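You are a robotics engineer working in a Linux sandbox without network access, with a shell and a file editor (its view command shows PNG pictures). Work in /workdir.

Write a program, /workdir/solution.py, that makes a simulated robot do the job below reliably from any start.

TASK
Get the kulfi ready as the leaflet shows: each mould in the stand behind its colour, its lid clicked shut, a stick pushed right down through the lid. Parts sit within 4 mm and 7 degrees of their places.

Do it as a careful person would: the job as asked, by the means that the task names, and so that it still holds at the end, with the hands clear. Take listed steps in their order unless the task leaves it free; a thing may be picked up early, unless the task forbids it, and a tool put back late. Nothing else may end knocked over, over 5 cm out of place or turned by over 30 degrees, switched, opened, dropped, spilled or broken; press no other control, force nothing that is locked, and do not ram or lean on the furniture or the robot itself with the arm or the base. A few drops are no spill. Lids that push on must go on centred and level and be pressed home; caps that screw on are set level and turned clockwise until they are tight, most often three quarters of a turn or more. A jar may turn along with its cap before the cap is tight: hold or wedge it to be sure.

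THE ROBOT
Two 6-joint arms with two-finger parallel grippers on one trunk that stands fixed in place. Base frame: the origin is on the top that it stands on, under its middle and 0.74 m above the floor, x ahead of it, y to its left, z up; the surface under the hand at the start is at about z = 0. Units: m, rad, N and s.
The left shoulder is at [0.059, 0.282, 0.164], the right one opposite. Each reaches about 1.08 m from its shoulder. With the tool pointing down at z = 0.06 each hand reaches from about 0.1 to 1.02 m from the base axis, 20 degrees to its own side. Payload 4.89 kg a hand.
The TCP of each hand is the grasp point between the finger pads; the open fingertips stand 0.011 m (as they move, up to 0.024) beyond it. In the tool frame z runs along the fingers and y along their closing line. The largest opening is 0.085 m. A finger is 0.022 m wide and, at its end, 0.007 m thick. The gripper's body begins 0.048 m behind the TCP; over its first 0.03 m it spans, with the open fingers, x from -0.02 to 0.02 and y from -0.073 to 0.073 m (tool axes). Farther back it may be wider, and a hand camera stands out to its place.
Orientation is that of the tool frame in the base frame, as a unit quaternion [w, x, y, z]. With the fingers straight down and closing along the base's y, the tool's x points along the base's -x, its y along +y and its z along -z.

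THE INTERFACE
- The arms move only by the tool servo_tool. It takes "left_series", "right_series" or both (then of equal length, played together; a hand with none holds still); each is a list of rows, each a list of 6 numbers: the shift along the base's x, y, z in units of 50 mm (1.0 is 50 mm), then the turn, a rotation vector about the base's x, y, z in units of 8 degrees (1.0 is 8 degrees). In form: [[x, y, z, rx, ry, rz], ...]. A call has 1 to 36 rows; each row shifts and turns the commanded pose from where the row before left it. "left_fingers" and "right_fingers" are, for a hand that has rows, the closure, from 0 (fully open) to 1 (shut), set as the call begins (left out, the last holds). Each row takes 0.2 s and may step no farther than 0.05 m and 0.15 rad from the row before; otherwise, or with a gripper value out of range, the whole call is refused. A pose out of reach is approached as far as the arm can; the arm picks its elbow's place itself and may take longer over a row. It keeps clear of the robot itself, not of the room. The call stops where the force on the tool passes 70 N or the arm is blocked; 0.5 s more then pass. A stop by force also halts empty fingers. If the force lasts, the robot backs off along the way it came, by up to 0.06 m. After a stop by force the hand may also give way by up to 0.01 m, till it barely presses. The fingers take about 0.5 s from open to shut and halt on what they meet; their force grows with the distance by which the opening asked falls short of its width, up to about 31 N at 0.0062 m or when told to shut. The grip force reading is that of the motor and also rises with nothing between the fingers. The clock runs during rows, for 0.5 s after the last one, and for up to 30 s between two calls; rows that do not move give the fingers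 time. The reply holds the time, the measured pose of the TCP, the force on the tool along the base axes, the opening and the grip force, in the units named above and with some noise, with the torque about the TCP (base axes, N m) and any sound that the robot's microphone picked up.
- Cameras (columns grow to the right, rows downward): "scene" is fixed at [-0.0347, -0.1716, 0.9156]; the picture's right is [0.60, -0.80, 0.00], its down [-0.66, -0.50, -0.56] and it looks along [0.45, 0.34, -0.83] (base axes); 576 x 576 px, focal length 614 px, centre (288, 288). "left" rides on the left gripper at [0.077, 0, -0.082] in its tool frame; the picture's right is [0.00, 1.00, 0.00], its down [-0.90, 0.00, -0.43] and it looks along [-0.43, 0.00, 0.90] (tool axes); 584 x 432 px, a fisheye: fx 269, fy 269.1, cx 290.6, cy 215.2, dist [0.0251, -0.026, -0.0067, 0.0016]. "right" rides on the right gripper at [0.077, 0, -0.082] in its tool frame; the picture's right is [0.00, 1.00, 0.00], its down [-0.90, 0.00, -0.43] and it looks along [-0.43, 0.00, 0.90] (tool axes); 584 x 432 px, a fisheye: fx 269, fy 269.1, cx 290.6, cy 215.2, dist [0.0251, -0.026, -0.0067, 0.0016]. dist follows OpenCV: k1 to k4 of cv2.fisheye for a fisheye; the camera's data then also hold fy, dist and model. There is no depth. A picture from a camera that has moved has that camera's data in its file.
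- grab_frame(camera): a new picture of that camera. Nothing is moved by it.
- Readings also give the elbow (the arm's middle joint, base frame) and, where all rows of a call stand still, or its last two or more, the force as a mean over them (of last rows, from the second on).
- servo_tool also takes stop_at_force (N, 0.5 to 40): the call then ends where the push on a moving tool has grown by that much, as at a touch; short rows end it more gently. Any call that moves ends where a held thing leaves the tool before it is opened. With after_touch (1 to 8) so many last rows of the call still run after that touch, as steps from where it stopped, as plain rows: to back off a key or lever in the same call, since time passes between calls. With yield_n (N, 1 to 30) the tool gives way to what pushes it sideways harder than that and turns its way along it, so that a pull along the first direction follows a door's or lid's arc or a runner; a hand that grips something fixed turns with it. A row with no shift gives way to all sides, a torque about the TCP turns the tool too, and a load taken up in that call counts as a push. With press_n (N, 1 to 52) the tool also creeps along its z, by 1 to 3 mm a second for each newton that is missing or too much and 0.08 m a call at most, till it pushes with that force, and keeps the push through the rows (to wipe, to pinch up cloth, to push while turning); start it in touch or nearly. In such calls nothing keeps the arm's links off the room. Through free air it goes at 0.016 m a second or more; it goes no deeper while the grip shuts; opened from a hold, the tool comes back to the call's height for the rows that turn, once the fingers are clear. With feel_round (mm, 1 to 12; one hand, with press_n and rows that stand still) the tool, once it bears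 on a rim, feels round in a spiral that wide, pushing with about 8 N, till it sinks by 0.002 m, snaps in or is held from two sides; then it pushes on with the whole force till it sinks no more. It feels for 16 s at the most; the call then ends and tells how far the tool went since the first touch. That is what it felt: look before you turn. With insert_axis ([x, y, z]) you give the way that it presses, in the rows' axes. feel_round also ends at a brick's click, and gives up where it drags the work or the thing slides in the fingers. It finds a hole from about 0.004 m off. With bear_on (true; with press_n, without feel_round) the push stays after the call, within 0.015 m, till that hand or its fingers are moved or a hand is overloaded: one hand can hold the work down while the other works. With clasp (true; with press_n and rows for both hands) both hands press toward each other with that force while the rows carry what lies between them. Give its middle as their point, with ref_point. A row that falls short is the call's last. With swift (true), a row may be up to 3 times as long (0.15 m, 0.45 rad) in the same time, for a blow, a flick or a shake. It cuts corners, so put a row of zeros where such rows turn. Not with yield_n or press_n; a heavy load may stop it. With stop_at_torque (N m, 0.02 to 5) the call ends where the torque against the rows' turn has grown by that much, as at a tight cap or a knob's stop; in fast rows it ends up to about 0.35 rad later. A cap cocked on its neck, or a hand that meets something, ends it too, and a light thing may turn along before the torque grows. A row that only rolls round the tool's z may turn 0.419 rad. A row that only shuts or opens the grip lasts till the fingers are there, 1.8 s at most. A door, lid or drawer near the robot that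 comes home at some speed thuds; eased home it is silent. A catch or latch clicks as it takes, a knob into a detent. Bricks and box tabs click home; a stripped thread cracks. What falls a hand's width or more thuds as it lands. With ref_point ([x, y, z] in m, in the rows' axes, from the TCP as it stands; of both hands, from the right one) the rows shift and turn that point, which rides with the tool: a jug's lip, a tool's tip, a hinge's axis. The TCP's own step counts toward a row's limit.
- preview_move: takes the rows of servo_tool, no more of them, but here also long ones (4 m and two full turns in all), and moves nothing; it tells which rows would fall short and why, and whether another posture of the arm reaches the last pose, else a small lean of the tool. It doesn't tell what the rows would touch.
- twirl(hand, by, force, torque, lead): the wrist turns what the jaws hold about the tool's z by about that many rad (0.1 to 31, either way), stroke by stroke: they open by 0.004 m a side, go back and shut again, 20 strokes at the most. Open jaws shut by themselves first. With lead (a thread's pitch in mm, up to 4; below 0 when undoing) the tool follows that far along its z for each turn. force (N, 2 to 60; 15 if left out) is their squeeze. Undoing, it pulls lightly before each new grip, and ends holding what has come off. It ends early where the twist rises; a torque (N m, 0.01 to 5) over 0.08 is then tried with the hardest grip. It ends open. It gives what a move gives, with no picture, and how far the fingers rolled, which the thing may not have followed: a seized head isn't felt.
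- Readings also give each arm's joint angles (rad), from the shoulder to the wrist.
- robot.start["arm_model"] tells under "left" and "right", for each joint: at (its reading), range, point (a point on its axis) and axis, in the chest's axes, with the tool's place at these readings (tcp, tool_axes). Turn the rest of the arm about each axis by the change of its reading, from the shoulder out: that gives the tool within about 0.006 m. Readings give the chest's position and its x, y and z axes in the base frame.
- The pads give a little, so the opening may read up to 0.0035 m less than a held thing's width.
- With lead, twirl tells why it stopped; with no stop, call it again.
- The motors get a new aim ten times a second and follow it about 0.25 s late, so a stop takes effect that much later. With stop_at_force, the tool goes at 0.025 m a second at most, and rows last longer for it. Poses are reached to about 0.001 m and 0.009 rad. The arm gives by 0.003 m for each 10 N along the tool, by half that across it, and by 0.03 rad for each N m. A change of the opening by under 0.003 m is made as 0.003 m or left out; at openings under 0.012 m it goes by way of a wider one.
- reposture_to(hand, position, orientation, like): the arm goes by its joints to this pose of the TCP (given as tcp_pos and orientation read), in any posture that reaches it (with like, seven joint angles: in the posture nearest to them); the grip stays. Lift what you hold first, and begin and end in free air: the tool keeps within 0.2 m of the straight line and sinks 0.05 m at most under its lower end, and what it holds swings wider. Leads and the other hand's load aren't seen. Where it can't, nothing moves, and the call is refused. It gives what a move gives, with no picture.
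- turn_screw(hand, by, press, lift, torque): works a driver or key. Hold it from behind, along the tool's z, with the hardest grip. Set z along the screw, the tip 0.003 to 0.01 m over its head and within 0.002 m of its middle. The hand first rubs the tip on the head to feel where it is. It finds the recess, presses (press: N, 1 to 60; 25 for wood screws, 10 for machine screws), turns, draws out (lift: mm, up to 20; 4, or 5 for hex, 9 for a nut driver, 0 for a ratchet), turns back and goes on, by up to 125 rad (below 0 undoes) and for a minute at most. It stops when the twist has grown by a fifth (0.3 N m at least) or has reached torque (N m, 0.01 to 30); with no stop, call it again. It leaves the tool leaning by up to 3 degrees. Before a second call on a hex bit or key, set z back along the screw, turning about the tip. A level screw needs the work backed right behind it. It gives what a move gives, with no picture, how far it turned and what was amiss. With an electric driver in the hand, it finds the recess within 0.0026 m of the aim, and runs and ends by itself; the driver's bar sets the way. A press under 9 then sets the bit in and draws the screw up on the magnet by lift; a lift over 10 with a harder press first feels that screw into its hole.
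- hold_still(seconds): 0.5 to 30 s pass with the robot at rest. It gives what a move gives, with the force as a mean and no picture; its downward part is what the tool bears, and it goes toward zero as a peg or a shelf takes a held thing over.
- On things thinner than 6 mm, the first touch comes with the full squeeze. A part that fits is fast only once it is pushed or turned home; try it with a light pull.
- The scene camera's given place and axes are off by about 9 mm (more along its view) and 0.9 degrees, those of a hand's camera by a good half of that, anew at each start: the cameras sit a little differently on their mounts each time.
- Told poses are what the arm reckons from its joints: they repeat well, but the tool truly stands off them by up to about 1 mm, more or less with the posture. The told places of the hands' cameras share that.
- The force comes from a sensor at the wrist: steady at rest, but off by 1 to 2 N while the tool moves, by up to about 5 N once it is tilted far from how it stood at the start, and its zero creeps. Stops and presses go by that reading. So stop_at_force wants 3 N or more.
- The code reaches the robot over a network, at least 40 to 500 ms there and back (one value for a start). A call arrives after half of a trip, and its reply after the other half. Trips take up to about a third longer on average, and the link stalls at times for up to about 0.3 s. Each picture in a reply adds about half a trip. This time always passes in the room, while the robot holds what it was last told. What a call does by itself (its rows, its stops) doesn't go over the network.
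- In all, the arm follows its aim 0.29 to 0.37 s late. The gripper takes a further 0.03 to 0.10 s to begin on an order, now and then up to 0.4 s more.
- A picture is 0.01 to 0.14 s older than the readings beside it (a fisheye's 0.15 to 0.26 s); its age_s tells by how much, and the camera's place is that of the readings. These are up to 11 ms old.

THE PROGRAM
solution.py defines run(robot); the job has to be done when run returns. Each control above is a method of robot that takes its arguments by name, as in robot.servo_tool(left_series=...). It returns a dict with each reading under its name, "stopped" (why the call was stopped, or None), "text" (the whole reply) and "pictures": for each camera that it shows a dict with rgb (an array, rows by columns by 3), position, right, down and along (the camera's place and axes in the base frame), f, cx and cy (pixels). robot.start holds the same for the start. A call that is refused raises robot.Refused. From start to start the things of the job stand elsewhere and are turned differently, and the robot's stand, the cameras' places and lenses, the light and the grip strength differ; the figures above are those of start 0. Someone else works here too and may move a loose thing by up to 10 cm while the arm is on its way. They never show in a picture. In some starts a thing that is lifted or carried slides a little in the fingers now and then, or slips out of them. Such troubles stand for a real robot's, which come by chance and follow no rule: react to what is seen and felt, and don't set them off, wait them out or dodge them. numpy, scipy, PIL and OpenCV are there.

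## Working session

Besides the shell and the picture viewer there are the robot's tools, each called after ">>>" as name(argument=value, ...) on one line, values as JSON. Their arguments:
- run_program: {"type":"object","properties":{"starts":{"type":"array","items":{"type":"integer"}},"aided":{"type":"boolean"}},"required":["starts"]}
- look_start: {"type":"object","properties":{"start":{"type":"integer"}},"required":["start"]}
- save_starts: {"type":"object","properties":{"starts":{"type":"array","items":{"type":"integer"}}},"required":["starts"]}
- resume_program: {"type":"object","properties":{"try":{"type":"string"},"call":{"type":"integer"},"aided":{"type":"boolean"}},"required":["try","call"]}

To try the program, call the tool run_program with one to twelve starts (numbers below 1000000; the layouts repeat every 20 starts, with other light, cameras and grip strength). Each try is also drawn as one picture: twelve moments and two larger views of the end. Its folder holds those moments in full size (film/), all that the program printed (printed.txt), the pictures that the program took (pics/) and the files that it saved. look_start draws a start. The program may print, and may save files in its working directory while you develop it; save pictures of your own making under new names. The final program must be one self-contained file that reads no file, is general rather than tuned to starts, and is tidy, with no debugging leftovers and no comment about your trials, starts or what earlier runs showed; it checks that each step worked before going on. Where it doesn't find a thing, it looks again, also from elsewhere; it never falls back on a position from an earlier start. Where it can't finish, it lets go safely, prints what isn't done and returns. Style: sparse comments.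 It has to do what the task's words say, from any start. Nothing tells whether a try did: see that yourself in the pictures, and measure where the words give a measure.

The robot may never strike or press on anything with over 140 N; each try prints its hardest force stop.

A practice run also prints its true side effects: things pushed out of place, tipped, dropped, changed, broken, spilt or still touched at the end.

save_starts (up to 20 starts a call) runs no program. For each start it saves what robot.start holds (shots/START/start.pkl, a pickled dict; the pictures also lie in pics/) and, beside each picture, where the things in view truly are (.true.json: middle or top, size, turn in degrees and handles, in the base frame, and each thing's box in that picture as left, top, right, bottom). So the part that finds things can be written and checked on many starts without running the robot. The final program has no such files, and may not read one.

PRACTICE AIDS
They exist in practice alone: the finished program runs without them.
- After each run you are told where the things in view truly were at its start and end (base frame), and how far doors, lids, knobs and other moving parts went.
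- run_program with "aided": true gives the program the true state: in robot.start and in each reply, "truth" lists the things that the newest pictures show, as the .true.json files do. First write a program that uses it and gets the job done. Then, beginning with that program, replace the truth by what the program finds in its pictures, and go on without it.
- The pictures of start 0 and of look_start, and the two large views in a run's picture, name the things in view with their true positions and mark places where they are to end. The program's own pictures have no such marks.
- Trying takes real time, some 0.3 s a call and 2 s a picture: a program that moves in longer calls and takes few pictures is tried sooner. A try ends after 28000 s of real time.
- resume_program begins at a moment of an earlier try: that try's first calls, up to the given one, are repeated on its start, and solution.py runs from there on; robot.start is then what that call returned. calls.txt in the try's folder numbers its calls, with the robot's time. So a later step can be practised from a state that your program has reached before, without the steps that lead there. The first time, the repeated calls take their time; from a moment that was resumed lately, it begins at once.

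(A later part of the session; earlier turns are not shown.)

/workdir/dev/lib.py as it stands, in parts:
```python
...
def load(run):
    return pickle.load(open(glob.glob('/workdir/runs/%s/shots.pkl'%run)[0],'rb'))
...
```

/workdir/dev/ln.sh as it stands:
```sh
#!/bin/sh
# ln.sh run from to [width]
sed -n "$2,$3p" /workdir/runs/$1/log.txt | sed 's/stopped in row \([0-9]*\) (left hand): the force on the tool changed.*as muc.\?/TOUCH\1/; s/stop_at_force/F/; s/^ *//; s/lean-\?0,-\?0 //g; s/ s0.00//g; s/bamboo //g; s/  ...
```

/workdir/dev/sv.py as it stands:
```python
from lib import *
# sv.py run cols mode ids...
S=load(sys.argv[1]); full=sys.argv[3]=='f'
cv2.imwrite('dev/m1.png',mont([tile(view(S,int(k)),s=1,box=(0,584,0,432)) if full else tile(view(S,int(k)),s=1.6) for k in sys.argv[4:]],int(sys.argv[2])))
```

>>> run_program(starts=[203,206,208,212,219,207], aided=true)

```text
start 203: the program ran to its end; ended at 1065 s after 1218 calls; force stops 0; side effects: none; picture: runs/029_start203/film.png
truly, at the start (base frame, m): kulfi stand middle [0.223, 0.162, 0.022], turned -93.0 degrees; green mould middle [0.312, 0.435, 0.046], turned -89.0 degrees; bamboo stick middle [0.327, -0.021, 0.064], turned -90.0 degrees; bamboo stick middle [0.327, -0.057, 0.064], turned -90.0 degrees; orange mould middle [0.203, 0.358, 0.046], turned -89.0 degrees; bamboo stick middle [0.327, -0.093, 0.064], turned -90.0 degrees; orange mould middle [0.311, 0.511, 0.046], turned -89.0 degrees; bamboo stick middle [0.327, -0.129, 0.064], turned -90.0 degrees; bamboo stick middle [0.327, -0.165, 0.064], turned -90.0 degrees; pink mould middle [0.313, 0.359, 0.046], turned -89.0 degrees; bamboo stick middle [0.327, -0.201, 0.064], turned -90.0 degrees; mould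 lid middle [0.159, -0.031, 0.016], turned 90.0 degrees; mould lid middle [0.159, -0.111, 0.016], turned 90.0 degrees; mould lid middle [0.159, -0.191, 0.016], turned 90.0 degrees; mould lid middle [0.239, -0.031, 0.016], turned 90.0 degrees; mould lid middle [0.239, -0.111, 0.016], turned 90.0 degrees
truly, at the end (base frame, m): kulfi stand middle [0.223, 0.162, 0.022], turned -93.0 degrees; green mould middle [0.272, 0.234, 0.045], turned -81.0 degrees; bamboo stick middle [0.267, 0.159, 0.083], turned -42.0 degrees; green mould middle [0.199, 0.239, 0.045], turned -85.0 degrees; bamboo stick middle [0.196, 0.164, 0.083], turned -146.0 degrees; orange mould middle [0.267, 0.159, 0.045], turned -86.0 degrees; bamboo stick middle [0.272, 0.234, 0.083], turned -137.0 degrees; orange mould middle [0.196, 0.164, 0.045], turned -85.0 degrees; bamboo stick middle [0.199, 0.239, 0.083], turned -146.0 degrees; pink mould middle [0.19, 0.089, 0.045], turned 95.0 degrees; bamboo stick middle [0.263, 0.084, 0.083], turned -48.0 degrees; pink mould middle [0.263, 0.085, 0.045], turned -86.0 degrees; bamboo stick middle [0.19, 0.089, 0.083], turned -70.0 degrees; mould lid middle [0.196, 0.164, 0.079], turned 99.0 degrees; mould lid middle [0.199, 0.239, 0.079], turned 94.0 degrees; mould lid middle [0.19, 0.089, 0.079], turned 94.0 degrees
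setback: the pink isn't where it was
all six are ready

start 206: the program ran to its end; ended at 658 s after 514 calls; force stops 0; side effects: none; picture: runs/029_start206/film.png
truly, at the start (base frame, m): kulfi stand middle [0.273, 0.211, 0.022], turned -95.0 degrees; green mould middle [0.36, 0.473, 0.046], turned -91.0 degrees; bamboo stick middle [0.365, 0.042, 0.064], turned -85.0 degrees; green mould middle [0.252, 0.551, 0.046], turned -91.0 degrees; bamboo stick middle [0.369, 0.006, 0.064], turned -85.0 degrees; orange mould middle [0.248, 0.399, 0.046], turned -91.0 degrees; bamboo stick middle [0.372, -0.03, 0.064], turned -85.0 degrees; orange mould middle [0.362, 0.549, 0.046], turned -91.0 degrees; bamboo stick middle [0.375, -0.066, 0.064], turned -85.0 degrees; pink mould middle [0.25, 0.475, 0.046], turned -91.0 degrees; bamboo stick middle [0.378, -0.102, 0.064], turned -85.0 degrees; pink mould middle [0.358, 0.397, 0.046], turned -91.0 degrees; bamboo stick middle [0.381, -0.138, 0.064], turned -85.0 degrees; mould lid middle [0.199, 0.017, 0.016], turned 95.0 degrees; mould lid middle [0.206, -0.063, 0.016], turned 95.0 degrees; mould lid middle [0.213, -0.143, 0.016], turned 95.0 degrees
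truly, at the end (base frame, m): kulfi stand middle [0.273, 0.211, 0.022], turned -95.0 degrees; green mould middle [0.324, 0.281, 0.045], turned -86.0 degrees; bamboo stick middle [0.318, 0.207, 0.083], turned -36.0 degrees; green mould middle [0.252, 0.289, 0.045], turned -84.0 degrees; bamboo stick middle [0.247, 0.214, 0.083], turned -36.0 degrees; orange mould middle [0.318, 0.207, 0.045], turned -86.0 degrees; bamboo stick middle [0.324, 0.281, 0.083], turned -36.0 degrees; orange mould middle [0.246, 0.214, 0.045], turned -87.0 degrees; bamboo stick middle [0.252, 0.289, 0.083], turned -35.0 degrees; pink mould middle [0.239, 0.138, 0.045], turned -101.0 degrees; bamboo stick middle [0.309, 0.132, 0.083], turned -36.0 degrees; pink mould middle [0.31, 0.132, 0.045], turned -86.0 degrees; bamboo stick middle [0.238, 0.138, 0.083], turned -80.0 degrees; mould lid middle [0.246, 0.214, 0.079], turned 101.0 degrees; mould lid middle [0.252, 0.289, 0.079], turned 118.0 degrees; mould lid middle [0.239, 0.138, 0.079], turned 116.0 degrees
all six are ready

start 208: the program ran to its end; ended at 797 s after 525 calls; force stops 0; side effects: none; picture: runs/029_start208/film.png
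truly, at the start (base frame, m): kulfi stand middle [0.297, 0.175, 0.022], turned 165.0 degrees; green mould middle [0.341, 0.447, 0.046], turned -83.0 degrees; bamboo stick middle [0.377, -0.021, 0.064], turned -90.0 degrees; bamboo stick middle [0.377, -0.057, 0.064], turned -90.0 degrees; orange mould middle [0.243, 0.345, 0.046], turned 171.0 degrees; bamboo stick middle [0.377, -0.093, 0.064], turned -90.0 degrees; orange mould middle [0.347, 0.523, 0.046], turned 152.0 degrees; bamboo stick middle [0.377, -0.129, 0.064], turned -90.0 degrees; pink mould middle [0.232, 0.433, 0.046], turned -83.0 degrees; bamboo stick middle [0.377, -0.165, 0.064], turned -90.0 degrees; pink mould middle [0.356, 0.358, 0.046], turned 36.0 degrees; bamboo stick middle [0.377, -0.201, 0.064], turned -90.0 degrees; mould lid middle [0.209, -0.031, 0.016], turned 90.0 degrees; mould lid middle [0.209, -0.111, 0.016], turned 90.0 degrees; mould lid middle [0.209, -0.191, 0.016], turned 90.0 degrees; mould lid middle [0.289, -0.031, 0.016], turned 90.0 degrees
truly, at the end (base frame, m): kulfi stand middle [0.297, 0.175, 0.022], turned 165.0 degrees; green mould middle [0.36, 0.114, 0.045], turned -84.0 degrees; bamboo stick middle [0.288, 0.133, 0.083], turned -31.0 degrees; green mould middle [0.376, 0.184, 0.045], turned -85.0 degrees; bamboo stick middle [0.306, 0.203, 0.083], turned -31.0 degrees; orange mould middle [0.287, 0.133, 0.045], turned 171.0 degrees; bamboo stick middle [0.36, 0.114, 0.083], turned -30.0 degrees; orange mould middle [0.305, 0.203, 0.045], turned 152.0 degrees; bamboo stick middle [0.377, 0.184, 0.083], turned -31.0 degrees; pink mould middle [0.232, 0.222, 0.045], turned -83.0 degrees; bamboo stick middle [0.214, 0.151, 0.083], turned -31.0 degrees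; pink mould middle [0.214, 0.152, 0.045], turned 36.0 degrees; bamboo stick middle [0.233, 0.222, 0.083], turned -91.0 degrees; mould lid middle [0.305, 0.203, 0.079], turned 104.0 degrees; mould lid middle [0.376, 0.184, 0.079], turned 104.0 degrees; mould lid middle [0.232, 0.222, 0.079], turned 104.0 degrees
all six are ready

start 212: the program ran to its end; ended at 1249 s after 1330 calls; force stops 0; side effects: none; picture: runs/029_start212/film.png
truly, at the start (base frame, m): kulfi stand middle [0.257, 0.201, 0.022], turned -92.0 degrees; green mould middle [0.346, 0.468, 0.046], turned -83.0 degrees; bamboo stick middle [0.377, 0.029, 0.064], turned -90.0 degrees; green mould middle [0.228, 0.53, 0.046], turned -83.0 degrees; bamboo stick middle [0.377, -0.007, 0.064], turned -90.0 degrees; orange mould middle [0.246, 0.379, 0.046], turned -83.0 degrees; bamboo stick middle [0.377, -0.043, 0.064], turned -90.0 degrees; orange mould middle [0.337, 0.543, 0.046], turned -83.0 degrees; bamboo stick middle [0.377, -0.079, 0.064], turned -90.0 degrees; pink mould middle [0.237, 0.455, 0.046], turned -83.0 degrees; bamboo stick middle [0.377, -0.115, 0.064], turned -90.0 degrees; pink mould middle [0.355, 0.392, 0.046], turned -83.0 degrees; bamboo stick middle [0.377, -0.151, 0.064], turned -90.0 degrees; mould lid middle [0.209, 0.019, 0.016], turned 90.0 degrees; mould lid middle [0.209, -0.061, 0.016], turned 90.0 degrees; mould lid middle [0.209, -0.141, 0.016], turned 90.0 degrees
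truly, at the end (base frame, m): kulfi stand middle [0.257, 0.201, 0.022], turned -92.0 degrees; green mould middle [0.304, 0.273, 0.045], turned 128.0 degrees; bamboo stick middle [0.302, 0.199, 0.083], turned -147.0 degrees; green mould middle [0.232, 0.277, 0.045], turned -95.0 degrees; bamboo stick middle [0.231, 0.201, 0.083], turned -147.0 degrees; orange mould middle [0.302, 0.199, 0.045], turned -81.0 degrees; bamboo stick middle [0.305, 0.273, 0.083], turned -44.0 degrees; orange mould middle [0.23, 0.201, 0.045], turned -76.0 degrees; bamboo stick middle [0.233, 0.277, 0.083], turned -147.0 degrees; pink mould middle [0.299, 0.123, 0.045], turned -77.0 degrees; bamboo stick middle [0.298, 0.122, 0.083], turned -43.0 degrees; pink mould middle [0.227, 0.128, 0.045], turned -137.0 degrees; bamboo stick middle [0.227, 0.127, 0.083], turned -45.0 degrees; mould lid middle [0.23, 0.201, 0.079], turned 92.0 degrees; mould lid middle [0.232, 0.277, 0.079], turned 92.0 degrees; mould lid middle [0.227, 0.128, 0.079], turned 92.0 degrees
setback: stopped in row 5 (left hand): the held thing left the tool; the commanded pose is now the measured one
setback: stopped in row 4 (left hand): the held thing left the tool; the commanded pose is now the measured one
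setback: stopped in row 5 (left hand): the held thing left the tool; the commanded pose is now the measured one
setback: stopped in row 9 (left hand): the arm was blocked (arm near the robot's body); the commanded pose is now the measured one
setback: the green has slipped out
setback: stopped in row 6 (left hand): the arm was blocked (arm near the robot's body); the commanded pose is now the measured one
setback: stopped in row 6 (left hand): the held thing left the tool; the commanded pose is now the measured one
all six are ready

start 219: the program ran to its end; ended at 616 s after 507 calls; force stops 0; side effects: none; picture: runs/029_start219/film.png
truly, at the start (base frame, m): kulfi stand middle [0.276, 0.165, 0.022], turned -90.0 degrees; green mould middle [0.357, 0.432, 0.046], turned -88.0 degrees; bamboo stick middle [0.377, -0.021, 0.064], turned -90.0 degrees; green mould middle [0.245, 0.504, 0.046], turned -88.0 degrees; bamboo stick middle [0.377, -0.057, 0.064], turned -90.0 degrees; orange mould middle [0.25, 0.352, 0.046], turned -88.0 degrees; bamboo stick middle [0.377, -0.093, 0.064], turned -90.0 degrees; orange mould middle [0.355, 0.508, 0.046], turned -88.0 degrees; bamboo stick middle [0.377, -0.129, 0.064], turned -90.0 degrees; pink mould middle [0.247, 0.428, 0.046], turned -88.0 degrees; bamboo stick middle [0.377, -0.165, 0.064], turned -90.0 degrees; pink mould middle [0.36, 0.356, 0.046], turned -88.0 degrees; bamboo stick middle [0.377, -0.201, 0.064], turned -90.0 degrees; mould lid middle [0.209, -0.031, 0.016], turned 90.0 degrees; mould lid middle [0.209, -0.111, 0.016], turned 90.0 degrees; mould lid middle [0.209, -0.191, 0.016], turned 90.0 degrees
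truly, at the end (base frame, m): kulfi stand middle [0.276, 0.165, 0.022], turned -90.0 degrees; green mould middle [0.319, 0.24, 0.045], turned -88.0 degrees; bamboo stick middle [0.32, 0.165, 0.083], turned -151.0 degrees; green mould middle [0.248, 0.24, 0.045], turned -103.0 degrees; bamboo stick middle [0.249, 0.166, 0.083], turned -150.0 degrees; orange mould middle [0.32, 0.165, 0.045], turned -59.0 degrees; bamboo stick middle [0.319, 0.24, 0.083], turned -150.0 degrees; orange mould middle [0.249, 0.165, 0.045], turned -89.0 degrees; bamboo stick middle [0.248, 0.24, 0.083], turned -45.0 degrees; pink mould middle [0.248, 0.09, 0.045], turned -88.0 degrees; bamboo stick middle [0.321, 0.09, 0.083], turned -151.0 degrees; pink mould middle [0.32, 0.091, 0.045], turned -87.0 degrees; bamboo stick middle [0.248, 0.09, 0.083], turned -89.0 degrees; mould lid middle [0.249, 0.165, 0.079], turned 91.0 degrees; mould lid middle [0.248, 0.24, 0.079], turned 120.0 degrees; mould lid middle [0.248, 0.09, 0.079], turned 120.0 degrees
all six are ready

start 207: the program ran to its end; ended at 823 s after 542 calls; force stops 0; side effects: none; picture: runs/029_start207/film.png
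truly, at the start (base frame, m): kulfi stand middle [0.358, 0.094, 0.022], turned 5.0 degrees; green mould middle [0.395, 0.37, 0.046], turned -85.0 degrees; bamboo stick middle [0.427, -0.071, 0.064], turned -90.0 degrees; green mould middle [0.278, 0.435, 0.046], turned -85.0 degrees; bamboo stick middle [0.427, -0.107, 0.064], turned -90.0 degrees; orange mould middle [0.293, 0.284, 0.046], turned -85.0 degrees; bamboo stick middle [0.427, -0.143, 0.064], turned -90.0 degrees; orange mould middle [0.385, 0.458, 0.046], turned -130.0 degrees; bamboo stick middle [0.427, -0.179, 0.064], turned -90.0 degrees; pink mould middle [0.285, 0.36, 0.046], turned -85.0 degrees; bamboo stick middle [0.427, -0.215, 0.064], turned -90.0 degrees; pink mould middle [0.402, 0.294, 0.046], turned -85.0 degrees; bamboo stick middle [0.427, -0.251, 0.064], turned -90.0 degrees; mould lid middle [0.259, -0.081, 0.016], turned 90.0 degrees; mould lid middle [0.259, -0.161, 0.016], turned 90.0 degrees; mould lid middle [0.259, -0.241, 0.016], turned 90.0 degrees
truly, at the end (base frame, m): kulfi stand middle [0.358, 0.094, 0.022], turned 5.0 degrees; green mould middle [0.28, 0.132, 0.045], turned 0.0 degrees; bamboo stick middle [0.355, 0.138, 0.083], turned -139.0 degrees; green mould middle [0.286, 0.06, 0.045], turned -88.0 degrees; bamboo stick middle [0.361, 0.067, 0.083], turned -35.0 degrees; orange mould middle [0.355, 0.139, 0.045], turned -90.0 degrees; bamboo stick middle [0.28, 0.132, 0.083], turned -139.0 degrees; orange mould middle [0.361, 0.067, 0.045], turned -135.0 degrees; bamboo stick middle [0.287, 0.06, 0.083], turned -41.0 degrees; pink mould middle [0.436, 0.073, 0.045], turned -89.0 degrees; bamboo stick middle [0.429, 0.144, 0.083], turned -138.0 degrees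; pink mould middle [0.43, 0.144, 0.045], turned -86.0 degrees; bamboo stick middle [0.436, 0.072, 0.083], turned -96.0 degrees; mould lid middle [0.361, 0.067, 0.079], turned 54.0 degrees; mould lid middle [0.286, 0.06, 0.079], turned 54.0 degrees; mould lid middle [0.436, 0.073, 0.079], turned 55.0 degrees
setback: stopped in row 8 (left hand): the held thing left the tool; the commanded pose is now the measured one
all six are ready
```

```bash
cd /workdir; dev/tr.sh 029_start212 165 | grep -v "LOOK\|fit \|fit_freely\|lid_hole\|probe\|survey  ->" | head -130
```

```text
91 == ADVANCE call 83 ('green', 0) 001100  [12, 12, 12, 12, 12]
93 plan_grasp [green[(344.3 465.2 83.0) L s0.64]] -> G[P[(344.3 465.2 79.2) tw-2] lean0 d4 gap62]
104 plan_placing [[green, 0]] -> [P[(304.4 273.9 138.2) tw0], P[(304.4 273.9 78.2) tw0]]
105 #96 t115 rows16  -> (344.6 443.1 188.4) w0.0 g32 F[0.6, -0.4, 0.0] STOP 5 LOST; the comman
106 !!! STOP 5 LOST; the commanded pose is now the measured one
118 find_parts  -> [green[(228.0 528.6 83.0) L s0.68], green[(433.5 477.9 33.2) t83/3 s0.72]] 4.0s
119 find_parts  -> [pink[(218.4 391.3 34.0) t84/-178 s0.71], pink[(237.6 453.1 83.0) L s0.58]] 4.1s
164 == ADVANCE call 146 ('pink', 1) 001110  [11, 12, 12, 12, 12]
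189 plan_grasp [pink[(218.4 391.3 34.0) t84/-178 s0.71]] -> G[P[(222.4 391.4 37.5) lean-1,21 tw2] lean105 d4 gap62]
201 find_parts  -> [pink[(217.6 391.2 33.5) t84/-178 s0.65]] 4.0s
226 plan_grasp [pink[(217.6 391.2 33.5) t84/-178 s0.65]] -> G[P[(221.7 391.4 37.0) lean-1,21 tw2] lean105 d4 gap62]
239 plan_placing [[pink, 1]] -> None
240 >> put_down [] call 218
252 plan_grasp [pink[(218.1 398.4 29.8) t85/150]] -> None
263 plan_grasp [pink[(268.1 398.4 29.8) t85/150]] -> None
273 plan_grasp [pink[(263.1 380.0 29.9) t85/180]] -> None
282 plan_grasp [pink[(263.1 420.0 29.9) t85/180]] -> None
293 plan_grasp [pink[(281.6 411.9 29.8) t85/120]] -> None
304 plan_grasp [pink[(268.1 438.4 29.8) t85/150]] -> None
312 plan_grasp [pink[(268.1 401.6 29.9) t85/-150]] -> None
321 plan_grasp [pink[(313.1 390.0 29.9) t85/180]] -> None
324 plan_grasp [pink[(300.0 343.1 29.8) t85/-90]] -> G[P[(300.0 347.0 42.9) lean26,13 tw-95] lean60 d4 gap62]
327 #307 t233 rows21  -> (242.8 383.6 72.8) w0.0 g35 F[0.7, -0.6, 1.3] STOP 4 LOST; the comman
329 !!! STOP 4 LOST; the commanded pose is now the measured one
341 find_parts  -> [green[(226.8 528.0 76.5) t41/-98 s0.75], green[(433.5 478.6 31.5) t84/3 s0.71]] 4.4s
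342 find_parts  -> [pink[(208.2 378.3 33.6) t85/-178 s0.69]] 4.0s
346 == ADVANCE call 319 ('green', 1) 001110  [11, 12, 11, 12, 12]
366 plan_grasp [green[(226.8 528.0 76.5) t41/-98 s0.75]] -> G[P[(227.2 530.6 73.6) lean-2,11 tw71] lean45 d4 gap62]
376 find_parts  -> [green[(227.7 529.1 83.0) L s0.67]] 4.3s
381 plan_grasp [green[(227.7 529.1 83.0) L s0.67]] -> G[P[(227.7 529.1 79.2) tw28] lean0 d4 gap62]
394 plan_placing [[green, 1]] -> [P[(232.1 277.0 138.4) tw15], P[(232.1 277.0 78.4) tw15]]
398 >> seat_mould [[green, 1], V37, P[(232.1 277.0 78.4) tw15]] call 369
408 == ADVANCE call 377 ('green', 0) 011110  [12, 12, 11, 12, 12]
410 plan_grasp [green[(433.5 478.6 31.5) t84/3 s0.71]] -> G[P[(429.6 478.4 43.1) lean-15,24 tw-2] lean60 d4 gap62]
418 find_parts  -> [green[(433.5 478.3 31.9) t84/3 s0.67]] 3.8s
420 plan_grasp [green[(433.5 478.3 31.9) t84/3 s0.67]] -> G[P[(429.6 478.1 43.4) lean-15,24 tw-1] lean60 d4 gap62]
431 plan_placing [[green, 0]] -> [P[(306.7 284.5 139.6) lean-57,15 tw-105], P[(306.7 284.5 79.6) lean-57,15 tw-105]]
432 #400 t350 rows28  -> (427.1 472.4 154.6) w0.0 g27 F[1.0, -0.9, 1.4] STOP 5 LOST; the comman
433 !!! STOP 5 LOST; the commanded pose is now the measured one
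445 find_parts  -> [green[(494.0 477.2 23.7) t84/7 s0.64]] 3.9s
446 find_parts  -> [pink[(209.3 380.0 34.7) t82/-180 s0.71]] 3.7s
448 find_parts  -> [stick[(527.1 611.7 129.4) t25/-131 s0.42], stick[(573.8 551.0 94.6) t48/-1 s0.34]] 3.8s
450 == ADVANCE call 412 ('pink', 1) 011110  [11, 12, 11, 12, 12]
478 plan_grasp [pink[(209.3 380.0 34.7) t82/-180 s0.71]] -> G[P[(213.4 380.1 43.2) lean-14,38 tw-3] lean120 d4 gap62]
498 find_parts  -> [pink[(208.3 378.7 34.0) t84/-178 s0.69]] 4.1s
522 plan_grasp [pink[(208.3 378.7 34.0) t84/-178 s0.69]] -> G[P[(212.3 378.8 44.8) lean-15,36 tw-1] lean120 d4 gap62]
524 #485 t410 rows23  -> (236.8 375.6 169.7) w62.0 g0 F[0.7, -0.4, 0.7] STOP 9 (left hand): the arm was blocked (arm near the robot'
527 !!! STOP 9 (left hand): the arm was blocked (arm near the robot's body); the commanded pose is now the measured one
544 find_parts  -> [green[(494.6 478.8 23.5) t83/9 s0.68]] 3.3s
545 find_parts  -> [pink[(208.3 378.7 33.1) t85/-178 s0.69]] 3.7s
549 == ADVANCE call 502 ('green', 0) 011110  [11, 12, 10, 12, 12]
551 plan_grasp [green[(494.6 478.8 23.5) t83/9 s0.68]] -> G[P[(458.6 473.5 33.4) lean-17,21 tw4] lean60 d37 gap57]
559 find_parts  -> [green[(494.0 478.4 23.9) t84/8 s0.63]] 3.1s
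561 plan_grasp [green[(494.0 478.4 23.9) t84/8 s0.63]] -> G[P[(457.9 473.3 34.5) lean-17,22 tw4] lean60 d37 gap57]
573 >> put_down [] call 523
574 plan_grasp [green[(376.9 470.0 29.9) t85/0]] -> G[P[(373.0 470.0 35.7) lean0,25 tw-0] lean60 d4 gap62]
576 #528 t481 rows22 {'F': 4} -> (341.7 470.5 44.7) w38.3 g44 F[-0.5, -0.6, 2.0] TOUCH18
579 == ADVANCE call 530 ('pink', 1) 011110  [10, 12, 10, 12, 12]
614 plan_grasp [pink[(208.3 378.7 33.1) t85/-178 s0.69]] -> G[P[(212.3 378.9 45.8) lean-15,34 tw-2] lean120 d4 gap62]
636 find_parts  -> [pink[(208.3 378.6 33.5) t84/-178 s0.68]] 3.6s
669 plan_grasp [pink[(208.3 378.6 33.5) t84/-178 s0.68]] -> G[P[(212.3 378.8 44.5) lean-15,36 tw-1] lean120 d4 gap62]
704 plan_placing [[pink, 1]] -> None
705 >> put_down [] call 653
713 plan_grasp [pink[(203.1 410.0 29.9) t85/180]] -> None
722 plan_grasp [pink[(218.1 398.4 29.8) t85/150]] -> None
732 plan_grasp [pink[(208.1 428.4 29.8) t85/150]] -> None
741 plan_grasp [pink[(231.6 411.9 29.8) t85/120]] -> None
750 plan_grasp [pink[(193.1 530.0 29.9) t85/180]] -> None
760 plan_grasp [pink[(221.6 441.9 29.8) t85/120]] -> None
769 plan_grasp [pink[(193.1 490.0 29.9) t85/180]] -> None
778 plan_grasp [pink[(268.1 398.4 29.8) t85/150]] -> None
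788 plan_grasp [pink[(198.1 511.6 29.9) t85/-150]] -> None
797 plan_grasp [pink[(198.1 548.4 29.8) t85/150]] -> None
806 plan_grasp [pink[(263.1 380.0 29.9) t85/180]] -> None
817 plan_grasp [pink[(198.1 508.4 29.8) t85/150]] -> None
825 plan_grasp [pink[(198.1 471.6 29.9) t85/-150]] -> None
834 plan_grasp [pink[(281.6 411.9 29.8) t85/120]] -> None
842 plan_grasp [pink[(203.1 450.0 29.9) t85/180]] -> None
851 plan_grasp [pink[(211.6 498.1 29.8) t85/-120]] -> None
859 plan_grasp [pink[(213.1 380.0 29.9) t85/180]] -> None
866 plan_grasp [pink[(300.0 416.9 29.9) t85/90]] -> G[P[(300.0 413.0 35.0) lean-40,-0 tw-90] lean45 d4 gap62]
868 #818 t562 rows22 {'F': 4} -> (300.3 412.8 44.7) w41.9 g44 F[-0.4, -0.5, 1.3] TOUCH18
871 == ADVANCE call 820 ('green', 0) 011110  [10, 12, 9, 12, 12]
873 plan_grasp [green[(376.9 470.0 29.9) t85/0]] -> G[P[(372.9 470.0 34.0) lean0,-5 tw0] lean90 d4 gap62]
881 find_parts  -> [green[(375.7 464.6 32.8) t84/-3 s0.73]] 4.1s
883 plan_grasp [green[(375.7 464.6 32.8) t84/-3 s0.73]] -> G[P[(371.8 464.8 43.6) lean15,23 tw1] lean60 d4 gap62]
894 plan_placing [[green, 0]] -> [P[(309.4 283.5 139.7) lean-52,30 tw-120], P[(309.4 283.5 79.7) lean-52,30 tw-120]]
897 >> seat_mould [[green, 0], V68, P[(309.4 283.5 79.7) lean-52,30 tw-120]] call 844
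900 #847 t607 rows15 {'F': 5} -> (310.1 282.4 116.2) w0.0 g32 F[0.0, -1.0, 1.9] TOUCH7
902 !!! the green has slipped out
917 find_parts  -> [green[(293.5 241.0 118.0) L s0.63]] 3.8s
918 find_parts  -> [pink[(300.4 414.6 33.1) t83/93 s0.67]] 4.2s
925 == ADVANCE call 859 ('pink', 1) 011110  [9, 12, 9, 12, 12]
928 plan_grasp [pink[(300.4 414.6 33.1) t83/93 s0.67]] -> G[P[(300.6 410.7 42.8) lean-39,10 tw-80] lean45 d4 gap62]
936 find_parts  -> [pink[(299.8 414.5 37.6) t79/93 s0.63]] 3.8s
938 plan_grasp [pink[(299.8 414.5 37.6) t79/93 s0.63]] -> G[P[(299.9 410.6 37.0) lean-34,-2 tw-87] lean45 d4 gap62]
940 #873 t661 rows9  -> (301.9 366.8 118.8) w62.0 g0 F[-0.2, -0.9, 0.4] STOP 6 (left hand): the arm was blocked (arm near the robot'
943 !!! STOP 6 (left hand): the arm was blocked (arm near the robot's body); the commanded pose is now the measured one
954 find_parts  -> [green[(293.2 241.4 118.0) L s0.69]] 3.8s
955 find_parts  -> [pink[(300.0 414.5 34.0) t83/93 s0.69]] 3.6s
956 find_parts  -> [lid[(108.9 468.6 26.8) t84/14 s0.45]] 6.0s
984 == ADVANCE call 906 ('pink', 1) 111110  [12, 12, 8, 12, 12]
987 plan_grasp [pink[(300.0 414.5 34.0) t83/93 s0.69]] -> G[P[(300.2 410.6 43.7) lean-39,10 tw-80] lean45 d4 gap62]
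995 find_parts  -> [pink[(299.9 414.4 33.1) t83/93 s0.63]] 3.8s
998 plan_grasp [pink[(299.9 414.4 33.1) t83/93 s0.63]] -> G[P[(300.1 410.6 42.7) lean-39,10 tw-80] lean45 d4 gap62]
1009 plan_placing [[pink, 1]] -> [P[(236.6 126.7 139.3) lean0,46 tw-0], P[(236.6 126.7 79.3) lean0,46 tw-0]]
1012 >> seat_mould [[pink, 1], V87, P[(236.6 126.7 79.3) lean0,46 tw-0]] call 932
1015 #935 t762 rows15 {'F': 5} -> (238.3 127.2 79.9) w41.9 g43 F[0.5, 0.2, 3.1] TOUCH14
1403 == ADVANCE call 1236 ('pink', 1) 555553  [12, 12, 12, 12, 12]
1405 plan_grasp [stick[(377.6 -152.0 119.0) L s0.62]] -> G[P[(377.6 -152.0 107.2) tw-2] lean0 d12 gap25]
1417 #1249 t1167 rows6  -> (377.6 -151.0 146.7) w0.0 g36 F[0.2, -0.9, 0.0] STOP 6 LOST; the comman
1420 !!! STOP 6 LOST; the commanded pose is now the measured one
1432 find_parts  -> [stick[(377.5 -151.2 119.0) L s0.49]] 3.1s
```

```bash
cd /workdir; dev/tr.sh 029_start203 165 | grep -v "LOOK\|fit_freely\|lid_hole\|probe\|survey  ->" | head -70; grep -c preview runs/029_start203/calls.txt
```

```text
214 == ADVANCE call 197 ('pink', 1) 111110  [12, 12, 12, 12, 12]
230 plan_grasp [pink[(202.2 431.2 83.0) L s0.62]] -> G[P[(202.3 431.2 79.1) lean2,30 tw-3] lean30 d4 gap62]
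234 fit [[V27], pink[(202.2 431.2 83.0) L s0.62]] -> pink[(212.5 431.8 83.0) L s0.39]
238 fit [[V27, V28], pink[(212.5 431.8 83.0) L s0.39]] -> pink[(212.5 432.5 83.0) L s0.32]
241 !!! the pink isn't where it was
278 find_parts  -> [pink[(194.7 433.0 32.8) t86/-177 s0.72]] 3.7s
279 find_parts  -> [lid[(110.7 470.4 32.1) t77/49 s0.48]] 4.2s
282 == ADVANCE call 256 ('pink', 1) 111110  [12, 12, 11, 12, 12]
326 plan_grasp [pink[(194.7 433.0 32.8) t86/-177 s0.72]] -> G[P[(198.7 433.2 38.4) lean-2,34 tw3] lean120 d4 gap62]
366 find_parts  -> [pink[(194.4 432.1 35.6) t83/-176 s0.71]] 4.0s
410 plan_grasp [pink[(194.4 432.1 35.6) t83/-176 s0.71]] -> G[P[(198.5 432.3 38.2) lean-2,37 tw4] lean120 d4 gap62] 0.7s
421 plan_placing [[pink, 1]] -> None
422 >> put_down [] call 392
436 plan_grasp [pink[(223.1 430.0 29.9) t85/180]] -> None
445 plan_grasp [pink[(223.1 400.0 29.9) t85/180]] -> None
454 plan_grasp [pink[(223.1 470.0 29.9) t85/180]] -> None
464 plan_grasp [pink[(223.1 390.0 29.9) t85/180]] -> None
473 plan_grasp [pink[(163.1 510.0 29.9) t85/180]] -> None
484 plan_grasp [pink[(223.1 360.0 29.9) t85/180]] -> None
495 plan_grasp [pink[(223.1 510.0 29.9) t85/180]] -> None
504 plan_grasp [pink[(228.1 411.6 29.9) t85/-150]] -> None
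513 plan_grasp [pink[(228.1 448.4 29.8) t85/150]] -> None
522 plan_grasp [pink[(228.1 381.6 29.9) t85/-150]] -> None
531 plan_grasp [pink[(228.1 418.4 29.8) t85/150]] -> None
540 plan_grasp [pink[(228.1 451.6 29.9) t85/-150]] -> None
549 plan_grasp [pink[(228.1 488.4 29.8) t85/150]] -> None
560 plan_grasp [pink[(228.1 371.6 29.9) t85/-150]] -> None
569 plan_grasp [pink[(228.1 408.4 29.8) t85/150]] -> None
576 plan_grasp [pink[(168.1 491.6 29.9) t85/-150]] -> None
586 plan_grasp [pink[(273.1 510.0 29.9) t85/180]] -> None
595 plan_grasp [pink[(228.1 341.6 29.9) t85/-150]] -> None
604 plan_grasp [pink[(228.1 378.4 29.8) t85/150]] -> None
615 plan_grasp [pink[(228.1 491.6 29.9) t85/-150]] -> None
624 plan_grasp [pink[(228.1 528.4 29.8) t85/150]] -> None
635 plan_grasp [pink[(278.1 411.6 29.9) t85/-150]] -> None
644 plan_grasp [pink[(278.1 448.4 29.8) t85/150]] -> None
654 plan_grasp [pink[(241.6 461.9 29.8) t85/120]] -> None
663 plan_grasp [pink[(278.1 381.6 29.9) t85/-150]] -> None
672 plan_grasp [pink[(278.1 418.4 29.8) t85/150]] -> None
681 plan_grasp [pink[(278.1 451.6 29.9) t85/-150]] -> None
690 plan_grasp [pink[(278.1 488.4 29.8) t85/150]] -> None
700 plan_grasp [pink[(241.6 431.9 29.8) t85/120]] -> None
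709 plan_grasp [pink[(241.6 438.1 29.8) t85/-120]] -> None
718 plan_grasp [pink[(181.6 391.9 29.8) t85/120]] -> None
728 plan_grasp [pink[(241.6 421.9 29.8) t85/120]] -> None
739 plan_grasp [pink[(278.1 341.6 29.9) t85/-150]] -> None
748 plan_grasp [pink[(278.1 378.4 29.8) t85/150]] -> None
757 plan_grasp [pink[(278.1 491.6 29.9) t85/-150]] -> None
766 plan_grasp [pink[(278.1 528.4 29.8) t85/150]] -> None
778 plan_grasp [pink[(241.6 391.9 29.8) t85/120]] -> None
789 plan_grasp [pink[(241.6 478.1 29.8) t85/-120]] -> None
799 plan_grasp [pink[(291.6 398.1 29.8) t85/-120]] -> G[P[(293.5 401.4 42.9) lean29,-1 tw55] lean60 d4 gap62]
801 #773 t450 rows22 {'F': 4} -> (293.7 401.0 37.7) w42.1 g29 F[1.6, -0.2, 2.2] TOUCH19
804 == ADVANCE call 775 ('pink', 1) 111110  [12, 12, 10, 12, 12]
812 plan_grasp [pink[(291.6 398.1 29.8) t85/-120]] -> G[P[(293.5 401.4 42.9) lean29,-1 tw55] lean60 d4 gap62]
820 find_parts  -> [pink[(296.4 396.1 32.8) t84/-117 s0.70]] 3.5s
824 plan_grasp [pink[(296.4 396.1 32.8) t84/-117 s0.70]] -> G[P[(298.2 399.5 43.4) lean40,-8 tw-124] lean45 d4 gap62]
835 plan_placing [[pink, 1]] -> [P[(180.4 89.3 139.2) lean0,-45 tw0], P[(180.4 89.3 79.2) lean0,-45 tw0]]
838 >> seat_mould [[pink, 1], V42, P[(180.4 89.3 79.2) lean0,-45 tw0]] call 807
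841 #810 t503 rows15 {'F': 5} -> (179.4 89.2 79.8) w42.1 g28 F[0.7, -0.7, 0.5] TOUCH15
846 fit [[V43], pink[(190.3 89.3 82.0) L]] -> pink[(190.3 89.5 82.0) L s0.66]
881 == ADVANCE call 844 ('orange', 1) 113111  [12, 12, 12, 12, 12]
883 plan_grasp [lid[(159.0 -30.4 22.0) L s0.85]] -> G[P[(159.0 -30.4 31.9) tw-3] lean0 d6 gap68]
887 fit [[V47], lid[(159.0 -30.4 22.0) L s0.85]] -> lid[(158.9 -30.5 22.0) L s0.80]
891 fit [[V47, V48], lid[(158.9 -30.5 22.0) L s0.80]] -> lid[(158.8 -30.4 22.0) L s0.78]
895 plan_placing [[orange, 1]] -> [P[(248.8 164.2 130.0) tw0], P[(195.2 164.2 95.0) tw-0]]
898 >> set_lid [[orange, 1], V49, P[(195.2 164.2 95.0) tw-0]] call 859
899 lid_has_slid [V49] -> True
900 == ADVANCE call 859 ('orange', 1) 113111 held lid[(0.5 0.0 10.0) t180/-0] [12, 12, 12, 11, 12]
901 >> put_down [] call 859
779
```

```bash
cd /workdir; python3 - <<'P'
import pickle
S=pickle.load(open('/workdir/runs/029_start203/shots.pkl','rb'))
last={}
for k,s in enumerate(S[:34]):
    ps=[(t['centre'],t.get('tilt')) for t in s['truth'] or [] if t['name']=='pink mould']
    print(k,s['call'],(s['tcp']*1e3).round(),ps)
P
dev/ln.sh 029_start203 214 241 170 | grep -v ^preview
```

```text
0 5 [291. 130. 360.] [([0.202, 0.434, 0.046], 0), ([0.313, 0.359, 0.046], 0)]
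1 8 [ 223. -109.  271.] [([0.202, 0.434, 0.046], 0), ([0.313, 0.359, 0.046], 0)]
2 11 [ 204. -128.  160.] [([0.313, 0.359, 0.046], 0)]
3 14 [204. -89. 160.] [([0.313, 0.359, 0.046], 0)]
4 17 [ 204. -109.  110.] [([0.313, 0.359, 0.046], 0)]
5 20 [303. -58. 200.] [([0.202, 0.434, 0.046], 0), ([0.313, 0.359, 0.046], 0)]
6 23 [ 304. -159.  200.] [([0.313, 0.359, 0.046], 0)]
7 91 [215. 358. 123.] [([0.202, 0.434, 0.046], 0), ([0.313, 0.359, 0.046], 0)]
8 95 [204. 358.  79.] [([0.202, 0.434, 0.046], 0), ([0.313, 0.359, 0.046], 0)]
9 101 [267. 160. 138.] [([0.202, 0.434, 0.046], 0), ([0.313, 0.359, 0.046], 0)]
10 109 [278. 160. 133.] [([0.202, 0.434, 0.046], 0), ([0.313, 0.359, 0.046], 0)]
11 113 [345. 508. 123.] [([0.202, 0.434, 0.046], 0), ([0.313, 0.359, 0.046], 0)]
12 117 [311. 510.  79.] [([0.202, 0.434, 0.046], 0), ([0.313, 0.359, 0.046], 0)]
13 123 [196. 164. 138.] [([0.202, 0.434, 0.046], 0), ([0.313, 0.359, 0.046], 0)]
14 131 [230. 164. 133.] [([0.202, 0.434, 0.046], 0), ([0.313, 0.359, 0.046], 0)]
15 135 [347. 432. 123.] [([0.202, 0.434, 0.046], 0), ([0.313, 0.359, 0.046], 0)]
16 139 [312. 435.  79.] [([0.202, 0.434, 0.046], 0), ([0.313, 0.359, 0.046], 0)]
17 145 [272. 234. 138.] [([0.202, 0.434, 0.046], 0), ([0.313, 0.359, 0.046], 0)]
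18 153 [307. 235. 133.] [([0.202, 0.434, 0.046], 0), ([0.313, 0.359, 0.046], 0)]
19 157 [224. 506. 124.] [([0.231, 0.435, 0.028], 84), ([0.313, 0.359, 0.046], 0)]
20 161 [202. 509.  79.] [([0.231, 0.435, 0.028], 84), ([0.313, 0.359, 0.046], 0)]
21 167 [200. 239. 138.] [([0.231, 0.435, 0.028], 84), ([0.313, 0.359, 0.046], 0)]
22 175 [224. 239. 133.] [([0.231, 0.435, 0.028], 84), ([0.313, 0.359, 0.046], 0)]
23 179 [348. 357. 123.] [([0.231, 0.435, 0.028], 84), ([0.313, 0.359, 0.046], 0)]
24 183 [313. 359.  80.] [([0.231, 0.435, 0.028], 84), ([0.313, 0.359, 0.046], 0)]
25 189 [263.  85. 139.] [([0.231, 0.435, 0.028], 84), ([0.263, 0.085, 0.105], 0)]
26 197 [298.  85. 134.] [([0.231, 0.435, 0.028], 84), ([0.263, 0.085, 0.045], 0)]
27 215 [214. 430. 123.] [([0.231, 0.435, 0.028], 84), ([0.263, 0.085, 0.045], 0)]
28 219 [213. 432.  79.] [([0.231, 0.435, 0.028], 84), ([0.263, 0.085, 0.045], 0)]
29 232 [229. 371. 230.] [([0.231, 0.435, 0.028], 84), ([0.263, 0.085, 0.045], 0)]
30 245 [228. 371. 230.] [([0.231, 0.435, 0.028], 84), ([0.263, 0.085, 0.045], 0)]
31 256 [228. 371. 230.] [([0.231, 0.435, 0.028], 84), ([0.263, 0.085, 0.045], 0)]
32 314 [253. 328. 250.] [([0.231, 0.435, 0.028], 84), ([0.263, 0.085, 0.045], 0)]
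33 325 [243. 373. 152.] [([0.231, 0.435, 0.028], 84), ([0.263, 0.085, 0.045], 0)]
== ADVANCE call 197 ('pink', 1) 111110  [12, 12, 12, 12, 12]
>> fetch [pink] call 197
plan_grasp [pink[(202.2 431.2 83.0) L s0.62]] -> G[P[(202.3 431.2 79.1) lean2,30 tw-3] lean30 d4 gap62] 
>> pick [G[P[(202.3 431.2 79.1) lean2,30 tw-3] lean30 d4 gap62], []] call 212
#214 t229 rows13  -> (213.8 430.4 123.0) w62.1 g0 F[-0.1, -0.2, 0.5]  
LOOK V27 P[(213.8 430.4 123.0) lean2,30 tw-3]  pink mould [0.231, 0.435, 0.028] t84 z[0.002, 0.053] | green mould [0.199, 0.239, 0.045] t0 z[0.008, 0.082]
fit [[V27], pink[(202.2 431.2 83.0) L s0.62]] -> pink[(212.5 431.8 83.0) L s0.39] 
#217 t231 rows5  -> (212.1 431.8 115.2) w62.1 g0 F[-0.2, -0.1, 0.8]  
#218 t234 rows9 {'F': 5} -> (212.9 432.1 78.9) w62.1 g0 F[-0.7, 0.0, 0.7]  
LOOK V28 P[(212.9 432.1 78.9) lean2,30 tw-3]  pink mould [0.231, 0.435, 0.028] t84 z[0.002, 0.053] | green mould [0.199, 0.239, 0.045] t0 z[0.008, 0.082]
fit [[V27, V28], pink[(212.5 431.8 83.0) L s0.39]] -> pink[(212.5 432.5 83.0) L s0.32] 
!! pick the pink isn't where it was
!! fetch the pink isn't where it was
!!! the pink isn't where it was
```

```bash
cd /workdir; grep -n "call 15[0-9]\|#15[0-9] " runs/029_start203/log.txt | head; dev/ln.sh 029_start203 150 180 170 | cut -c1-170; python3 dev/sv.py 029_start203 2 f 18 19 && echo ok
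```

```text
160:      #150 t157 rows5  -> (272.0 234.6 123.4) w55.7 g0 F[0.1, -0.2, -0.7]  
161:      #152 t159 rows5  -> (306.6 235.1 133.4) w55.7 g0 F[-0.1, -0.1, -0.1]  
164:== ADVANCE call 153 ('green', 1) 101100 held None [12, 12, 12, 12, 12]
165:>> fetch [green] call 153
167:>> pick [G[P[(200.3 508.3 79.2) lean1,15 tw-3] lean15 d4 gap62], []] call 154
168:      #156 t163 rows12  -> (224.0 506.1 123.8) w62.3 g0 F[-0.3, -0.2, 0.2]  
171:      #159 t166 rows5  -> (202.0 509.3 114.7) w62.3 g0 F[-0.4, -0.1, 0.1]  
#140 t140 rows2  -> (312.5 434.6 79.7) w41.6 g28 F[-0.2, -0.1, 0.1]  
#141 t142 rows4  -> (312.5 434.7 99.1) w41.2 g27 F[0.0, -0.2, -0.9]  
plan_placing [[green, 0]] -> [P[(271.8 234.6 138.7) tw0], P[(271.8 234.6 78.7) tw0]] 
#144 t147 rows15  -> (272.1 234.4 138.3) w41.2 g28 F[0.2, -0.4, -1.1]  
LOOK V17 P[(272.1 234.4 138.3) tw0] held green[(0.7 0.0 -3.3) t180/-0] green mould [0.271, 0.234, 0.105] t0 z[0.068, 0.142] | orange mould [0.266, 0.16, 0.045] t0 z[0.008
>> seat_mould [[green, 0], V17, P[(271.8 234.6 78.7) tw0]] call 145
fit_stand [V17, Stand[221.9 162.4 266.7 s0.71]] -> Stand[221.9 162.4 266.8 s0.71] 
#147 t149 rows5  -> (272.1 234.4 138.3) w41.2 g27 F[0.3, -0.4, -0.9]  
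#148 t153 rows15 {'F': 5} -> (272.2 234.5 78.2) w41.2 g28 F[-0.3, -0.3, 0.4] TOUCH15
#149 t155 rows2  -> (272.2 234.5 78.2) w55.7 g0 F[0.4, -0.5, -0.2]  
#150 t157 rows5  -> (272.0 234.6 123.4) w55.7 g0 F[0.1, -0.2, -0.7]  
#152 t159 rows5  -> (306.6 235.1 133.4) w55.7 g0 F[-0.1, -0.1, -0.1]  
LOOK V18 P[(306.6 235.1 133.4) tw0]  green mould [0.271, 0.235, 0.045] t0 z[0.008, 0.082] | orange mould [0.266, 0.16, 0.045] t0 z[0.008, 0.082]
fit [[V18], green[(271.0 234.8 82.0) L]] -> green[(270.5 234.8 82.0) L s0.72] 
== ADVANCE call 153 ('green', 1) 101100  [12, 12, 12, 12, 12]
>> fetch [green] call 153
plan_grasp [green[(200.3 508.3 83.0) L s0.70]] -> G[P[(200.3 508.3 79.2) lean1,15 tw-3] lean15 d4 gap62] 
>> pick [G[P[(200.3 508.3 79.2) lean1,15 tw-3] lean15 d4 gap62], []] call 154
#156 t163 rows12  -> (224.0 506.1 123.8) w62.3 g0 F[-0.3, -0.2, 0.2]  
LOOK V19 P[(224.0 506.1 123.8) lean1,15 tw-3]  green mould [0.201, 0.51, 0.046] t0 z[0.009, 0.083] | pink mould [0.231, 0.435, 0.028] t84 z[0.002, 0.053]
fit [[V19], green[(200.3 508.3 83.0) L s0.70]] -> green[(201.8 509.3 83.0) L s0.81] 
#159 t166 rows5  -> (202.0 509.3 114.7) w62.3 g0 F[-0.4, -0.1, 0.1]  
#160 t169 rows9 {'F': 5} -> (201.9 509.2 79.0) w62.3 g0 F[0.0, -0.4, 0.1]  
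LOOK V20 P[(201.9 509.2 79.0) lean1,15 tw-3]  green mould [0.201, 0.51, 0.046] t0 z[0.009, 0.083] | pink mould [0.231, 0.435, 0.028] t84 z[0.002, 0.053]
fit [[V19, V20], green[(201.8 509.3 83.0) L s0.81]] -> green[(201.6 509.7 83.0) L s0.73] 
#162 t171 rows2  -> (201.9 509.0 79.2) w42.1 g28 F[-0.1, -0.3, 0.3]  
#163 t173 rows4  -> (201.8 509.0 99.3) w42.1 g29 F[-0.4, -0.2, -0.8]  
plan_placing [[green, 1]] -> [P[(199.5 238.8 138.2) lean0,15 tw0], P[(199.5 238.8 78.2) lean0,15 tw0]] 
#166 t178 rows18  -> (199.8 238.8 137.9) w41.6 g28 F[-0.3, -0.1, -0.4]  
LOOK V21 P[(199.8 238.8 137.9) lean-0,15 tw0] held green[(1.3 0.0 -3.6) t165/-0] green mould [0.199, 0.239, 0.104] t0 z[0.067, 0.142] | green mould [0.271, 0.235, 0.045] 
>> seat_mould [[green, 1], V21, P[(199.5 238.8 78.2) lean0,15 tw0]] call 167
ok
```

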